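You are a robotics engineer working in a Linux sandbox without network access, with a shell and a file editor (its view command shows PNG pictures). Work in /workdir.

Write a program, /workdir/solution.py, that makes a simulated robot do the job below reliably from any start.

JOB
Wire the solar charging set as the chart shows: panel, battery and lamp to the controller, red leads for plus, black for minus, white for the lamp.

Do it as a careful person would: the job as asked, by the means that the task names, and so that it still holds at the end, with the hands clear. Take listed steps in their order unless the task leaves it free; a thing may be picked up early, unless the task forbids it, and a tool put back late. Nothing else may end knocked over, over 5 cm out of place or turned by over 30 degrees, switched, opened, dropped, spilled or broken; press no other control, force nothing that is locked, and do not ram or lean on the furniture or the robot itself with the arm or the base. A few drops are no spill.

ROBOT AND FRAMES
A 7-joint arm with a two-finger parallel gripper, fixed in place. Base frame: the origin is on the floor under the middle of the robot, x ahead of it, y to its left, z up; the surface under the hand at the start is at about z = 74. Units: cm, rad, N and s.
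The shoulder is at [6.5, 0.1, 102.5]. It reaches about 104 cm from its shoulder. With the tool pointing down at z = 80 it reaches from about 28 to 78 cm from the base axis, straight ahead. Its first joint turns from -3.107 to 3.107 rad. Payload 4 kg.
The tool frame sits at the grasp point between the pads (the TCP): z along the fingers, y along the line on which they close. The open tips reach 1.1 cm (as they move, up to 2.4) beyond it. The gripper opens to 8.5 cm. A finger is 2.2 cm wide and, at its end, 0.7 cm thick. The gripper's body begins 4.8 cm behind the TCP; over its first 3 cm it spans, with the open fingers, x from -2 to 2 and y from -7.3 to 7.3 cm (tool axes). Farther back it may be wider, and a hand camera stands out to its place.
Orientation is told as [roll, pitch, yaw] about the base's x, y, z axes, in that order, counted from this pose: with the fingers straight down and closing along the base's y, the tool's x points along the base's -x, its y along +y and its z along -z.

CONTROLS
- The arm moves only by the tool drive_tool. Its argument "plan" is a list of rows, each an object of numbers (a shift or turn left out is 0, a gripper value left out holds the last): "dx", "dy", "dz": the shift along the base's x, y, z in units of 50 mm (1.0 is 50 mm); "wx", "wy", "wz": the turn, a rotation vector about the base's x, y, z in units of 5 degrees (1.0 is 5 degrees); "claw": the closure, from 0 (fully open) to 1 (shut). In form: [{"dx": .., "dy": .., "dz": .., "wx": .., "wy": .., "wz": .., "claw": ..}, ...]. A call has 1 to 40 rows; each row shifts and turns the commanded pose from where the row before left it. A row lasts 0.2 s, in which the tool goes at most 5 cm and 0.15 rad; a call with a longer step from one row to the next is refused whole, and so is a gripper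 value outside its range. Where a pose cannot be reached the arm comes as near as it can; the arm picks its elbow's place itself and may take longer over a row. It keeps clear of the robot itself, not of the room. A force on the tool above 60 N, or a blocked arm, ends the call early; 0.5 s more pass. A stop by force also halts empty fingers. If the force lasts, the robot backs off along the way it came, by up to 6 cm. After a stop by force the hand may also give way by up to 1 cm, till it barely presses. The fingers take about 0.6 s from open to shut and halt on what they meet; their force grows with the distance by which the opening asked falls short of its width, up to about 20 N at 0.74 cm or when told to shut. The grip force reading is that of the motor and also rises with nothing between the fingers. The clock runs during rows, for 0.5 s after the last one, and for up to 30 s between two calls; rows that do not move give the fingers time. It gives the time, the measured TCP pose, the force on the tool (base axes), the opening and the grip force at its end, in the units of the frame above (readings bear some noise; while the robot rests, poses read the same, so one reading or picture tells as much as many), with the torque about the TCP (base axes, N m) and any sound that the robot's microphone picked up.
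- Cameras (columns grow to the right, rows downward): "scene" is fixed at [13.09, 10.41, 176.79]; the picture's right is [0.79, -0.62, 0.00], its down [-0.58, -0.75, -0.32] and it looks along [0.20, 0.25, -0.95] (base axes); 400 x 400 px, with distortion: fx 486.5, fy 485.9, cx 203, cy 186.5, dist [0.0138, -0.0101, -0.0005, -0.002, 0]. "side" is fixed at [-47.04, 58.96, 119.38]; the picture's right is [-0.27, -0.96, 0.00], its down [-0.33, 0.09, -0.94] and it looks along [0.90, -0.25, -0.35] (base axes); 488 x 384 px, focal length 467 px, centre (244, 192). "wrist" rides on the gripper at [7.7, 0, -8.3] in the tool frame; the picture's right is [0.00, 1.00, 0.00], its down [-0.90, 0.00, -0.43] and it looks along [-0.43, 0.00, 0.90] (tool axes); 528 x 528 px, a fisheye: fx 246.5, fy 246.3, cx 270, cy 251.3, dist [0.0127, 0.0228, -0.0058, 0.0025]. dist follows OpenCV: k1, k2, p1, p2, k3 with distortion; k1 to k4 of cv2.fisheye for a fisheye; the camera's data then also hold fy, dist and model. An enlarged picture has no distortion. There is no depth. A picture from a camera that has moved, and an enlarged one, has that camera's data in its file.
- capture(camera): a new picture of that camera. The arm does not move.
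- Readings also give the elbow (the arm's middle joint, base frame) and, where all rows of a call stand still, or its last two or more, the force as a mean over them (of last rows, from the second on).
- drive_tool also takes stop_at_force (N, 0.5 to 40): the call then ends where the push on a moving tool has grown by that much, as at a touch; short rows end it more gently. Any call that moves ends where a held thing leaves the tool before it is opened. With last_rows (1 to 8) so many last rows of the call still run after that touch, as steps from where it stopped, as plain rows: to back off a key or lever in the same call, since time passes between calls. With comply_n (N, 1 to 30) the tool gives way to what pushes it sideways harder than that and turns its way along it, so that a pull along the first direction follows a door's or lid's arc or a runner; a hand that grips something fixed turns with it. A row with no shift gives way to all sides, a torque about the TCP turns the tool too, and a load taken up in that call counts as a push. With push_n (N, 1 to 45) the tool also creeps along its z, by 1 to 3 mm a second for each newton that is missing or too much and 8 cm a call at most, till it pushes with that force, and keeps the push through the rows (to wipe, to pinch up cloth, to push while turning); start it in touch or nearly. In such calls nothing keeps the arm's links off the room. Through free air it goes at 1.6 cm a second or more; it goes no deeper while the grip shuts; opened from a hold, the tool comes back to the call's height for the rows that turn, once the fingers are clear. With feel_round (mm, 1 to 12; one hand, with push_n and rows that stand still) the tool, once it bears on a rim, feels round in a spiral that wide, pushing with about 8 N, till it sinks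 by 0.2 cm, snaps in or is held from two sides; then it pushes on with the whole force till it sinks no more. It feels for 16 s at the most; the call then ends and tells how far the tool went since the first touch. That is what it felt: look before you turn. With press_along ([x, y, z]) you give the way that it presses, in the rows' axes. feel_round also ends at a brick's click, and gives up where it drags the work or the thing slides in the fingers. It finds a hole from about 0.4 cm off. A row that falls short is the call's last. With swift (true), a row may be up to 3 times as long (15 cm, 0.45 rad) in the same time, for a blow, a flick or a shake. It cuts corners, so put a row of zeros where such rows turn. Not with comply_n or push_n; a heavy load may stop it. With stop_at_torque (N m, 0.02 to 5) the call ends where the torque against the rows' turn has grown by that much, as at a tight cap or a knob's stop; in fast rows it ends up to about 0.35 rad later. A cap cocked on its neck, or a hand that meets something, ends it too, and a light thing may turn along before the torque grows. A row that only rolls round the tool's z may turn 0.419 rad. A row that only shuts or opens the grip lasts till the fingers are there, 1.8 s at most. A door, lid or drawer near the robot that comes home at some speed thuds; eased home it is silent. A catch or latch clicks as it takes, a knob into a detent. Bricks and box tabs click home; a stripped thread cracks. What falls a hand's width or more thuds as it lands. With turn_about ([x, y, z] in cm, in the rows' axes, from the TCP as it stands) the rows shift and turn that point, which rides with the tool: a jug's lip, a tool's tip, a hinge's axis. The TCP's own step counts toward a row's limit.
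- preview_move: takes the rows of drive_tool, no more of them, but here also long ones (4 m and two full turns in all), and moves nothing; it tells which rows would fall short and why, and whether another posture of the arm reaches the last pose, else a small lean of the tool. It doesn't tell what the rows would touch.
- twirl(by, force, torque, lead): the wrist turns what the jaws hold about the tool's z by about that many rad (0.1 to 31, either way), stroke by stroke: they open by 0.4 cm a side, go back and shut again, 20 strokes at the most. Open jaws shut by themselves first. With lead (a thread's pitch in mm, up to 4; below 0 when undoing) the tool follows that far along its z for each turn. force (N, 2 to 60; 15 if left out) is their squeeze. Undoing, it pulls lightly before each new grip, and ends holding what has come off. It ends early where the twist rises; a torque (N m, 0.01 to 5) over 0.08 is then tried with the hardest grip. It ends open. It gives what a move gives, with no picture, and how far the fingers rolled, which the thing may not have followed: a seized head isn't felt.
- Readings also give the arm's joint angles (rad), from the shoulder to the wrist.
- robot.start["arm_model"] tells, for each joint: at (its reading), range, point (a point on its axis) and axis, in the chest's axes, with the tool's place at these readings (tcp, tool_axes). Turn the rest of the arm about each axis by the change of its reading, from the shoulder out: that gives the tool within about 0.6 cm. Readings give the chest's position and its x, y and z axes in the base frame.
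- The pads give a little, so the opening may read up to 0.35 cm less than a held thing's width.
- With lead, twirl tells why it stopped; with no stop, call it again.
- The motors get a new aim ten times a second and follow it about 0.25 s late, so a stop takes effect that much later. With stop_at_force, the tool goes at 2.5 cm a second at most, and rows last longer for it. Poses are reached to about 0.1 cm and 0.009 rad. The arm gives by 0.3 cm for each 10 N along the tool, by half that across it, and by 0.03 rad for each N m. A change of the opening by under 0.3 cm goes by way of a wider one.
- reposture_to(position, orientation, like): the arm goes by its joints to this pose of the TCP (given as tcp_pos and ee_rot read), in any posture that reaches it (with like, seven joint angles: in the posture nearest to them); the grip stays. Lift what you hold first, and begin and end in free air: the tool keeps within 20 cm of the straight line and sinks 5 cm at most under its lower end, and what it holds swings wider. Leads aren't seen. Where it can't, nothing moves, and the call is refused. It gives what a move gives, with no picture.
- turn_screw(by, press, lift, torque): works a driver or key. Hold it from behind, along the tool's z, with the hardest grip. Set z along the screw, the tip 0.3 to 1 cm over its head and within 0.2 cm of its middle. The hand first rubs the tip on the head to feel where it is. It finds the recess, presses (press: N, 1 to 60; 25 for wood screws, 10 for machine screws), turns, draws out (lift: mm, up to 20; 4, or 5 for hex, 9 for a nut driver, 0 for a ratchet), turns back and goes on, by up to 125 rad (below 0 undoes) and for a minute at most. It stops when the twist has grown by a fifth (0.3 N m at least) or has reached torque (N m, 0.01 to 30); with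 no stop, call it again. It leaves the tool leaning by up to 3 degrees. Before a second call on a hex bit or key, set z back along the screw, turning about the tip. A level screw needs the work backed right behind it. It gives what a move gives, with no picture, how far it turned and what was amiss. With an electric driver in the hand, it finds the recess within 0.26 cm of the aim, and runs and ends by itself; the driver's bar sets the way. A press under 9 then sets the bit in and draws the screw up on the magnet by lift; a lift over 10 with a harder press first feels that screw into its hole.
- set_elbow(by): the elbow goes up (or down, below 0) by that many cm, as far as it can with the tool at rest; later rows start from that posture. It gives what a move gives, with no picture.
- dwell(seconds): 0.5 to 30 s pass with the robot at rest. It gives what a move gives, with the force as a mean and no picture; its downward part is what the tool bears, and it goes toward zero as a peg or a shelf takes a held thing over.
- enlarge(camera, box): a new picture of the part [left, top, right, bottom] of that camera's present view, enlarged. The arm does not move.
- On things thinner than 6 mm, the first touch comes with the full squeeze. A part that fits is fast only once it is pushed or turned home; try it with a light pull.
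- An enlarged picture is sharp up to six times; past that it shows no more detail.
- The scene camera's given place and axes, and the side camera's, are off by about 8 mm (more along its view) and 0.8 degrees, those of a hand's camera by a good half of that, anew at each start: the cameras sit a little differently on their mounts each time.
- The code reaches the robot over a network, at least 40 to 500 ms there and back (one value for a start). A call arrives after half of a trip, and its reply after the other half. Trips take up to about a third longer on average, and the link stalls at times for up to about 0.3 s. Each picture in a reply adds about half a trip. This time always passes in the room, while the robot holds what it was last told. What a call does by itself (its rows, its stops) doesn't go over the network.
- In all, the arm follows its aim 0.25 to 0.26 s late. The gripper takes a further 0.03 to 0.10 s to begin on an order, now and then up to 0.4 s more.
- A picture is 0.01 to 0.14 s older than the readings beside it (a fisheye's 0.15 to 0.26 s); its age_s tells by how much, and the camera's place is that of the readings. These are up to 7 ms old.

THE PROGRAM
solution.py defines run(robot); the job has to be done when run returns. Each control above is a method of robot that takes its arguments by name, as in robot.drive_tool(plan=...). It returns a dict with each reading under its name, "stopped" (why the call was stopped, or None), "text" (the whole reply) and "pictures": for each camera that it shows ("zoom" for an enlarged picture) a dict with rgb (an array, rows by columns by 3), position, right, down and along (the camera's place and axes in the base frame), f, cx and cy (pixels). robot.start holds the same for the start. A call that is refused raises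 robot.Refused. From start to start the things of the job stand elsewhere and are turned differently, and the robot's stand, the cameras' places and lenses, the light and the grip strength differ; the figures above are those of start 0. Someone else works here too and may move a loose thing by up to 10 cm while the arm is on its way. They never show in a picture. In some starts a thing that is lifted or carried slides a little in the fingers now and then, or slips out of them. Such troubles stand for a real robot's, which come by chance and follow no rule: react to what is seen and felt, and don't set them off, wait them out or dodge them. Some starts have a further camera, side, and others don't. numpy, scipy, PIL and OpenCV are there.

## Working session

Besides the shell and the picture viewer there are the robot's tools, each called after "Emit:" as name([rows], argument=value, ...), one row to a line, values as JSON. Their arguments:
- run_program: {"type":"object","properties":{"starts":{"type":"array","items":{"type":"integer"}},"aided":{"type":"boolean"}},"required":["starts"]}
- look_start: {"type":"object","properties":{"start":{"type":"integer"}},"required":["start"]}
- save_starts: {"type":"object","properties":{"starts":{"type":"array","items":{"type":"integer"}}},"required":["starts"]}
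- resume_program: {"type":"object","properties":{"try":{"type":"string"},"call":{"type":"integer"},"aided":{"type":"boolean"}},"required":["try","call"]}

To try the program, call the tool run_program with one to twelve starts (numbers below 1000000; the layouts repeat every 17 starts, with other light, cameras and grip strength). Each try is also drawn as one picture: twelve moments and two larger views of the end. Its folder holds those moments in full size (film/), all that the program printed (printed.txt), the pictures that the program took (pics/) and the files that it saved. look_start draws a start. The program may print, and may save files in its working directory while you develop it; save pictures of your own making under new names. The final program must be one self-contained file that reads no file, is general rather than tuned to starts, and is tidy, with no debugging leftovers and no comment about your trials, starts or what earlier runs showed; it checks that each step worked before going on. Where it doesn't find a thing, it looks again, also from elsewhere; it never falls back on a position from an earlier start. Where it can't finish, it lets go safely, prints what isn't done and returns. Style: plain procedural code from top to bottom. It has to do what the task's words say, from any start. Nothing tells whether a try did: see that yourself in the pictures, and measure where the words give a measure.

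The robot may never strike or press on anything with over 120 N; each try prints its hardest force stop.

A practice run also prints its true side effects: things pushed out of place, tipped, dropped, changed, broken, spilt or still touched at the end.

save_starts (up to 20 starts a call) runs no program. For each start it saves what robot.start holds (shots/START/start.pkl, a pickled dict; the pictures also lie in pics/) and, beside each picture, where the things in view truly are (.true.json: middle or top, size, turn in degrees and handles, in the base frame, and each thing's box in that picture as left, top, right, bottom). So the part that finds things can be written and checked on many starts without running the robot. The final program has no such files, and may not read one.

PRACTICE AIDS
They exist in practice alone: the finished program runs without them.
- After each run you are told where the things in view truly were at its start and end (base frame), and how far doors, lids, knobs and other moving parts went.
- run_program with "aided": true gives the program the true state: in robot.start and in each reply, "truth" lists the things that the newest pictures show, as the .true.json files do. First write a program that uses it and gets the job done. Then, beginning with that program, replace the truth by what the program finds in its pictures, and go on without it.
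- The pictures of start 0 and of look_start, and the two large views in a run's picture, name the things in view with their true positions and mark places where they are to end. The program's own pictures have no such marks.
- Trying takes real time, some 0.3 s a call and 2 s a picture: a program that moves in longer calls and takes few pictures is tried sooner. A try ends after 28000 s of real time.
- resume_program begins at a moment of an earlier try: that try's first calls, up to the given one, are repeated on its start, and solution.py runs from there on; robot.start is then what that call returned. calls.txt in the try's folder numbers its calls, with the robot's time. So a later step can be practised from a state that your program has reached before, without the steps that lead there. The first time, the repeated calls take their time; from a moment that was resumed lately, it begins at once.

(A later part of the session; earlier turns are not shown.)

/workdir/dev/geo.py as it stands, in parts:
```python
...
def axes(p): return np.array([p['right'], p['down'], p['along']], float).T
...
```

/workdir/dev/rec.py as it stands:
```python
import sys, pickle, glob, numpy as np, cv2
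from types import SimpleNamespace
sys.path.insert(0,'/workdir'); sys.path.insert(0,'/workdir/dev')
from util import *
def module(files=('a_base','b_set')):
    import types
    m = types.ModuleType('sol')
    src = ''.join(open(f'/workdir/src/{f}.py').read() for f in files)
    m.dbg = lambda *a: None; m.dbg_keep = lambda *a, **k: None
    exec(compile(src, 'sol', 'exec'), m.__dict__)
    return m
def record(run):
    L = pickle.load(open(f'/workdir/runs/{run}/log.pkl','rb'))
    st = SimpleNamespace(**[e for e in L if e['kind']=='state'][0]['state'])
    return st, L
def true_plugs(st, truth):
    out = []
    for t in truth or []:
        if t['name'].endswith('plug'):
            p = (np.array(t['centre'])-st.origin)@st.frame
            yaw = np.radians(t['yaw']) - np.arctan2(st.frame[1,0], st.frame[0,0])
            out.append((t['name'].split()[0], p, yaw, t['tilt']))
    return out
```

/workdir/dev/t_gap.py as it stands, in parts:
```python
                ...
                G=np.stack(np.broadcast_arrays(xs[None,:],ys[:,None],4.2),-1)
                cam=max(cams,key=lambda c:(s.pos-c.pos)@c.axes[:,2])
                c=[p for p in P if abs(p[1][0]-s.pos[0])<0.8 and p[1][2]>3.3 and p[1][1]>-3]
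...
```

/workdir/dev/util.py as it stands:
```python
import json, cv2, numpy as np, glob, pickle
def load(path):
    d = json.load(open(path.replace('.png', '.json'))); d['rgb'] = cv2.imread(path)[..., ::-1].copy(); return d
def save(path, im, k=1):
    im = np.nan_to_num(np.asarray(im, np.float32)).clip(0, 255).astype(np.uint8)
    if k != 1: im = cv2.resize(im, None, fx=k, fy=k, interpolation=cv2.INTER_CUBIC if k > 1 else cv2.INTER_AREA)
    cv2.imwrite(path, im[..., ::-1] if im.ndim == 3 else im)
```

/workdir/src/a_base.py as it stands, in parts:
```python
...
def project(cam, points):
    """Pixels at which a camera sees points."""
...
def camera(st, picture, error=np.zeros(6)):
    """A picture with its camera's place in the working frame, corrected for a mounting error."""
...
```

View /workdir/view/a.png

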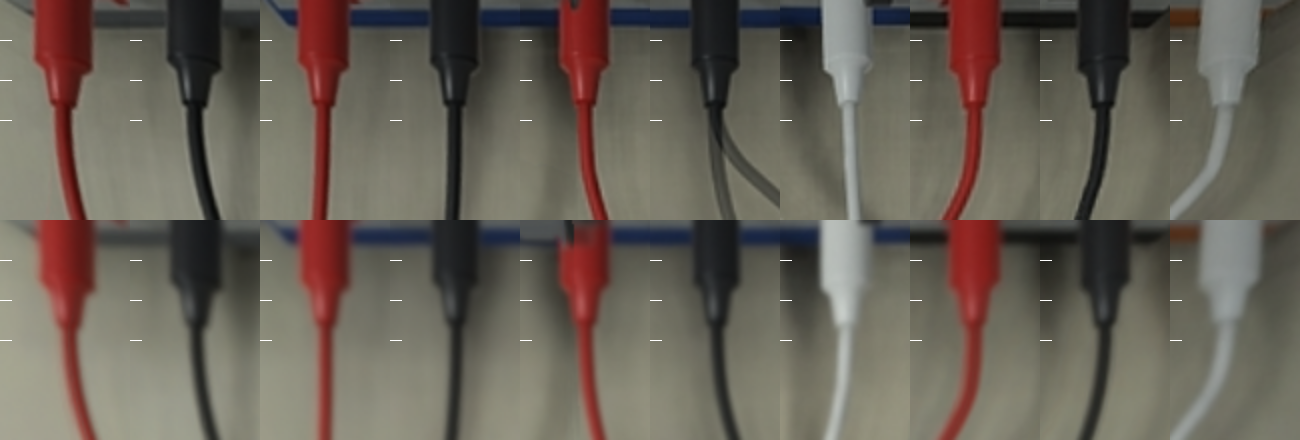

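```bash
cd /workdir/dev; cat > t_gap2.py <<'E'
from t_gap import *
import sys
def model(cell=0.05,y0=2.15,y1=4.3,blur=2.0):
    out,across=np.meshgrid(np.arange(y0,y1,cell),np.arange(-1.0,1.01,cell),indexing='ij')
    half=np.interp(out,[2.65,2.75,3.55,3.65],[0.62,0.42,0.28,0.18])
    return cv2.GaussianBlur(np.clip((half-abs(across))/cell+0.5,0,1).astype(np.float32),(0,0),blur,borderType=cv2.BORDER_REPLICATE)
def gap(c,T,y0,log):
    im=np.nan_to_num(c['im'][...,2],nan=100)
    im=np.log(im+log) if log else im
    m=cv2.matchTemplate(im.astype(np.float32),T,cv2.TM_CCOEFF_NORMED)*(1 if c['colour']=='white' else -1)
    g=1.0+0.05*np.arange(len(m))-y0
    k=(g>-0.3)&(g<1.5); m=m[k]; g=g[k]
    return m.max(), g[np.argmax(m.max(axis=1))]
for y0,y1,log in ((2.15,4.3,0),(2.15,4.0,0),(2.15,4.0,20),(2.25,3.9,20)):
    T=model(y0=y0,y1=y1); print('--',y0,y1,log)
    for c in C: c['f'],c['g']=gap(c,T,y0,log)
    for col in ('red','black','white'):
        a=np.array([(c['f'],c['g']) for c in C if c['std'] and c['tr'] and c['colour']==col and c['filled']])
        e=np.array([c['f'] for c in C if c['std'] and not c['tr'] and c['colour']==col and (not c['filled'] or c['run']=='012_start13')])
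        print(col,'f',np.percentile(a[:,0],[0,1,5,50]).round(2),'g',np.percentile(a[:,1],[0,1,5,50,95,99,100]).round(2),'empty',np.percentile(e,[50,95,99,100]).round(2))
print([(c['run'][4:],c['i'],round(c['t']),round(float(c['f']),2),round(float(c['g']),2),round(float(c['tr']),2)) for c in C if c['std'] and c['tr'] and c['filled'] and (c['g']>0.19 or c['f']<0.8)][:22])
E
python3 t_gap2.py 2>&1 | cut -c1-1300
```

```text
-- 2.15 4.3 0
red f [0.   0.   0.   0.91] g [-0.3  -0.3  -0.3   0.    0.9   1.45  1.45] empty [0.43 0.86 0.87 0.88]
black f [ 0.    0.   -0.    0.81] g [-0.3  -0.3  -0.3   0.05  1.    1.35  1.45] empty [-0.    0.46  0.48  0.88]
white f [0. 0. 0. 0.] g [-0.3  -0.3  -0.3  -0.3   0.09  0.45  0.45] empty [0.   0.12 0.22 0.32]
-- 2.15 4.0 0
red f [0.   0.   0.   0.91] g [-0.3  -0.3  -0.3   0.    0.9   1.45  1.45] empty [0.42 0.88 0.89 0.9 ]
black f [ 0.   0.  -0.   0.8] g [-0.3  -0.3  -0.3   0.    1.    1.35  1.45] empty [-0.    0.45  0.51  0.9 ]
white f [0. 0. 0. 0.] g [-0.3 -0.3 -0.3 -0.3  0.1  0.5  0.5] empty [0.   0.18 0.26 0.34]
-- 2.15 4.0 20
red f [0.   0.   0.   0.89] g [-0.3  -0.3  -0.3  -0.05  0.9   1.45  1.45] empty [0.42 0.88 0.89 0.9 ]
black f [ 0.    0.   -0.    0.81] g [-0.3  -0.3  -0.3  -0.05  0.2   1.29  1.45] empty [-0.    0.45  0.53  0.89]
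white f [0. 0. 0. 0.] g [-0.3  -0.3  -0.3  -0.3   0.14  0.5   0.5 ] empty [0.   0.18 0.26 0.34]
-- 2.25 3.9 20
red f [0.   0.   0.   0.89] g [-0.3  -0.3  -0.3  -0.05  0.89  1.45  1.45] empty [0.41 0.9  0.91 0.91]
black f [ 0.   0.  -0.   0.8] g [-0.3  -0.3  -0.3  -0.1   0.25  1.2   1.45] empty [-0.    0.44  0.53  0.91]
white f [0. 0. 0. 0.] g [-0.3  -0.3  -0.3  -0.3   0.14  0.5   0.5 ] empty [0.   0.22 0.27 0.41]
[('start0', 0, 113, -0.0, -0.3, 0.95), ('start0', 0, 168, -0.0, -0.3, 0.95), ('start0', 2, 168, -0.0, -0.3, 0.93), ('start0', 0, 226, -0.0, -0.3, 0.95), ('start0', 1, 226, -0.0, -0.3, 0.87), ('start0', 2, 226, -0.0, -0.3, 0.93), ('start0', 0, 283, -0.0, -0.3, 0.95), ('start0', 1, 283, -0.0, -0.3, 0.87), ('start0', 2, 283, -0.0, -0.3, 0.93), ('start0', 3, 283, -0.0, -0.3, 0.86), ('start0', 0, 331, -0.0, -0.3, 0.95), ('start0', 1, 331, -0.0, -0.3, 0.87), ('start0', 2, 331, -0.0, -0.3, 0.93), ('start0', 3, 331, -0.0, -0.3, 0.86), ('start0', 2, 382, -0.0, -0.3, 0.93), ('start0', 3, 382, -0.0, -0.3, 0.86), ('start0', 5, 382, -0.0, -0.3, 0.88), ('start0', 4, 436, 0.5, 1.45, 0.91), ('start0', 5, 436, -0.0, -0.3, 0.88), ('start0', 8, 436, -0.0, -0.3, 0.94), ('start0', 0, 485, -0.0, -0.3, 0.95), ('start0', 1, 485, -0.0, -0.3, 0.87)]
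```

```bash
cd /workdir/dev; rm /tmp/crops.pkl; sed -i 's/cam=max(cams,key=lambda c:(s.pos-c.pos)@c.axes\[:,2\])/cam=min(cams,key=lambda c:abs(S.project(c,s.pos)[0]-c.centre[0]))/' t_gap.py; sed -i 's/\[:22\]/[:14]/' t_gap2.py; python3 t_gap2.py 2>&1 | cut -c1-900
```

```text
-- 2.15 4.3 0
red f [0. 0. 0. 0.] g [-0.3  -0.3  -0.3  -0.3   0.54  1.45  1.45] empty [0.   0.65 0.81 0.86]
black f [ 0.  0. -0. -0.] g [-0.3  -0.3  -0.3  -0.3   0.4   1.1   1.35] empty [-0.    0.46  0.47  0.48]
white f [0. 0. 0. 0.] g [-0.3  -0.3  -0.3  -0.3   0.1   0.8   1.45] empty [0.   0.13 0.26 0.28]
-- 2.15 4.0 0
red f [0. 0. 0. 0.] g [-0.3  -0.3  -0.3  -0.3   0.64  1.45  1.45] empty [0.   0.66 0.83 0.88]
black f [ 0.  0. -0. -0.] g [-0.3  -0.3  -0.3  -0.3   0.45  1.09  1.35] empty [-0.    0.46  0.49  0.51]
white f [0. 0. 0. 0.] g [-0.3  -0.3  -0.3  -0.3   0.14  0.66  0.95] empty [0.   0.17 0.3  0.34]
-- 2.15 4.0 20
red f [0. 0. 0. 0.] g [-0.3  -0.3  -0.3  -0.3   0.68  1.45  1.45] empty [0.   0.65 0.83 0.87]
black f [ 0.  0. -0. -0.] g [-0.3 -0.3 -0.3 -0.3  0.1  0.2  1.3] empty [-0.    0.46  0.49  0.53]
white f [0. 0. 0. 0.] g [-0.3  -0.3  -0.3  -0.3   0.19  0.66  0.95] empty [0.   0.17 0.29 0.33]
-- 2.25 3.9 20
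red f [0. 0. 0. 0.] g [-0.3  -0.3  -0.3  -0.3   0.64  1.45  1.45] empty [0.   0.66 0.84 0.88]
black f [ 0.  0. -0. -0.] g [-0.3  -0.3  -0.3  -0.3   0.15  0.25  1.25] empty [-0.    0.47  0.5   0.54]
white f [0. 0. 0. 0.] g [-0.3  -0.3  -0.3  -0.3   0.19  0.64  0.9 ] empty [0.   0.19 0.3  0.35]
[('start0', 0, 113, -0.0, -0.3, 0.95), ('start0', 0, 168, -0.0, -0.3, 0.95), ('start0', 2, 168, -0.0, -0.3, 0.93), ('start0', 0, 226, -0.0, -0.3, 0.95), ('start0', 1, 226, -0.0, -0.3, 0.87), ('start0', 2, 226, -0.0, -0.3, 0.93), ('start0', 0, 331, -0.0, -0.3, 0.95), ('start0', 1, 331, -0.0, -0.3, 0.87), ('start0', 2, 331, -0.0, -0.3, 0.93), ('start0', 3, 331, -0.0, -0.3, 0.86), ('start0', 5, 382, -0.0, -0.3, 0.88), ('start0', 8, 382, -0.0, -0.3, 0.94), ('start0', 0, 436, -0.0, -0.3, 0.95), ('start0', 1, 436, -0.0, -0.3, 0.87)]
```

```bash
cd /workdir/dev; python3 - <<'E'
from rec import *
S=module()
st,L=record('011_start0'); e=[e for e in L if e['kind']=='over'][2]
for p in e['pics']:
    c=S.camera(st,p,st.cam_error); print(c.rgb.shape,c.centre,c.f,c.axes[:,2].round(2),S.project(c,[s.pos for s in st.sockets[::3]]).round().tolist())
E
```

```text
(528, 528, 3) [-56.6 467. ] [483.7 483.7] [-0.    0.29 -0.96] [[221.0, 535.0], [37.0, 536.0], [-105.0, 536.0], [-358.0, 537.0]]
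(528, 528, 3) [267.  448.3] [568.2 568.2] [-0.    0.29 -0.96] [[593.0, 529.0], [377.0, 529.0], [211.0, 530.0], [-87.0, 531.0]]
(528, 528, 3) [586.6 467. ] [482.3 482.3] [-0.    0.29 -0.96] [[863.0, 535.0], [680.0, 536.0], [539.0, 536.0], [286.0, 537.0]]
```

```bash
cd /workdir/dev; rm /tmp/crops.pkl; sed -i 's/abs(S.project(c,s.pos)\[0\]-c.centre\[0\])/abs(S.project(c,s.pos)[0]-264)/' t_gap.py; python3 t_gap2.py 2>&1 | cut -c1-900
```

```text
-- 2.15 4.3 0
red f [0.5  0.7  0.75 0.93] g [-0.3  -0.1  -0.05  0.05  0.6   0.75  1.45] empty [0.44 0.88 0.88 0.89]
black f [0.47 0.77 0.79 0.84] g [-0.3  -0.05  0.    0.1   0.86  1.1   1.35] empty [0.42 0.47 0.88 0.89]
white f [0.86 0.86 0.87 0.94] g [-0.2  -0.2  -0.15  0.    0.23  0.45  0.45] empty [-0.23  0.2   0.39  0.79]
-- 2.15 4.0 0
red f [0.5  0.7  0.76 0.92] g [-0.3  -0.1  -0.05  0.05  0.75  0.9   1.1 ] empty [0.43 0.89 0.9  0.9 ]
black f [0.51 0.77 0.79 0.83] g [-0.25 -0.05  0.    0.15  0.9   1.09  1.45] empty [0.41 0.49 0.89 0.9 ]
white f [0.86 0.87 0.88 0.94] g [-0.2  -0.17 -0.15  0.05  0.24  0.5   0.5 ] empty [-0.17  0.23  0.42  0.81]
-- 2.15 4.0 20
red f [0.47 0.7  0.74 0.91] g [-0.3  -0.15 -0.15  0.    0.65  0.75  1.05] empty [0.43 0.89 0.9  0.91]
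black f [0.51 0.78 0.79 0.83] g [-0.3  -0.1  -0.1   0.05  0.35  0.5   1.3 ] empty [0.42 0.49 0.89 0.9 ]
white f [0.81 0.82 0.83 0.93] g [-0.15 -0.12 -0.1   0.05  0.28  0.5   0.5 ] empty [-0.17  0.23  0.4   0.74]
-- 2.25 3.9 20
red f [0.48 0.69 0.74 0.91] g [-0.3  -0.15 -0.15  0.    0.75  0.9   1.  ] empty [0.43 0.91 0.91 0.92]
black f [0.52 0.77 0.79 0.83] g [-0.3  -0.3  -0.19  0.05  0.4   0.7   1.45] empty [0.41 0.5  0.91 0.91]
white f [0.81 0.82 0.83 0.93] g [-0.15 -0.15 -0.1   0.05  0.27  0.5   0.5 ] empty [-0.13  0.26  0.43  0.74]
[('start0', 4, 436, 0.78, 0.8, 0.91), ('start0', 5, 436, 0.82, 0.2, 0.88), ('start0', 4, 485, 0.77, 0.75, 0.91), ('start0', 4, 550, 0.75, 0.6, 0.91), ('start0', 5, 550, 0.82, 0.35, 0.88), ('start0', 4, 612, 0.77, 0.5, 0.91), ('start0', 5, 612, 0.83, 0.2, 0.88), ('start1', 1, 150, 0.89, 0.2, 0.96), ('start1', 1, 204, 0.88, 0.2, 0.96), ('start1', 3, 204, 0.82, 0.25, 0.9), ('start1', 0, 256, 0.91, 0.25, 1.07), ('start1', 1, 256, 0.81, 0.2, 0.96), ('start1', 3, 256, 0.81, 0.2, 0.9), ('start1', 0, 303, 0.91, 0.3, 1.07)]
```

```bash
cd /workdir/dev; python3 - <<'E'
from rec import *
for r in sorted(glob.glob('/workdir/runs/01[12]_*')):
    r=r.split('/')[-1]; st,L=record(r); E=[e for e in L if e['kind'] in('over','local','front')]
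    def items(e):
        T=e['truth'] if e['kind']!='front' else [e['truth']]
        return [(t['name'],(np.array(t['centre'])-st.origin)@st.frame) for tr in T for t in tr or []]
    out=[]
    for a,b in zip(E,E[1:]):
        if a['kind']=='over' and b['kind']=='local':
            A=items(a)
            for n,p in items(b):
                d=[np.linalg.norm(p-q) for m,q in A if m==n]
                if d and min(d)>1.0 and n.endswith('plug'): out.append((round(b['time']),n[:3],round(min(d),1)))
    names={}
    for e in E:
        for n,p in items(e):
            if 'lead' not in n: names.setdefault(n,[]).append(p)
    print(r[4:],out[:4],{n[:8]:np.round(v[0][:2]).astype(int).tolist()+[round(float(np.ptp(v,axis=0).max()),1)] for n,v in names.items()})
E
```

```text
start0 [] {'wiring c': [-8, 20, 0.0], 'link blo': [-36, -4, 0.0]}
start1 [] {'wiring c': [0, 20, 0.0], 'link blo': [-35, -4, 0.0]}
start2 [] {'wiring c': [7, 21, 0.0], 'link blo': [-35, -4, 6.5], 'green la': [-34, 2, 0.0]}
start3 [] {'wiring c': [10, 23, 0.0], 'link blo': [-34, -5, 0.0], 'green la': [-34, 2, 0.0]}
start10 [] {'wiring c': [6, 22, 0.0], 'link blo': [-35, -4, 0.0]}
start11 [] {'wiring c': [-3, 23, 0.0], 'link blo': [-34, -4, 0.0]}
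start12 [] {'wiring c': [13, 22, 0.0], 'green la': [-35, 2, 0.0], 'link blo': [-35, -4, 0.0]}
start13 [(651, 'whi', np.float64(2.3))] {'wiring c': [11, 23, 0.0], 'green la': [-34, 2, 0.0], 'link blo': [-34, -5, 0.0]}
start14 [] {'wiring c': [2, 25, 0.0], 'green la': [-36, 2, 0.0], 'link blo': [-36, -4, 0.0]}
start16 [] {'wiring c': [7, 22, 0.0], 'link blo': [-33, -5, 0.0]}
start4 [] {'wiring c': [-2, 21, 0.0], 'link blo': [-33, -4, 0.0], 'green la': [-33, 2, 0.0]}
start5 [] {'wiring c': [-5, 26, 0.0], 'green la': [-34, 2, 0.0], 'link blo': [-34, -5, 6.5], 'resistor': [-34, -18, 0.0]}
start6 [] {'wiring c': [9, 22, 0.0], 'green la': [-34, 2, 0.0], 'link blo': [-34, -4, 0.0]}
start7 [] {'wiring c': [9, 23, 0.0], 'link blo': [-35, -4, 0.0], 'green la': [-35, 2, 0.0]}
start8 [] {'wiring c': [11, 21, 0.0], 'green la': [-34, 2, 0.0], 'link blo': [-34, -5, 0.0]}
start9 [] {'wiring c': [-6, 23, 0.0], 'link blo': [-34, -4, 0.0], 'green la': [-34, 2, 0.0]}
```

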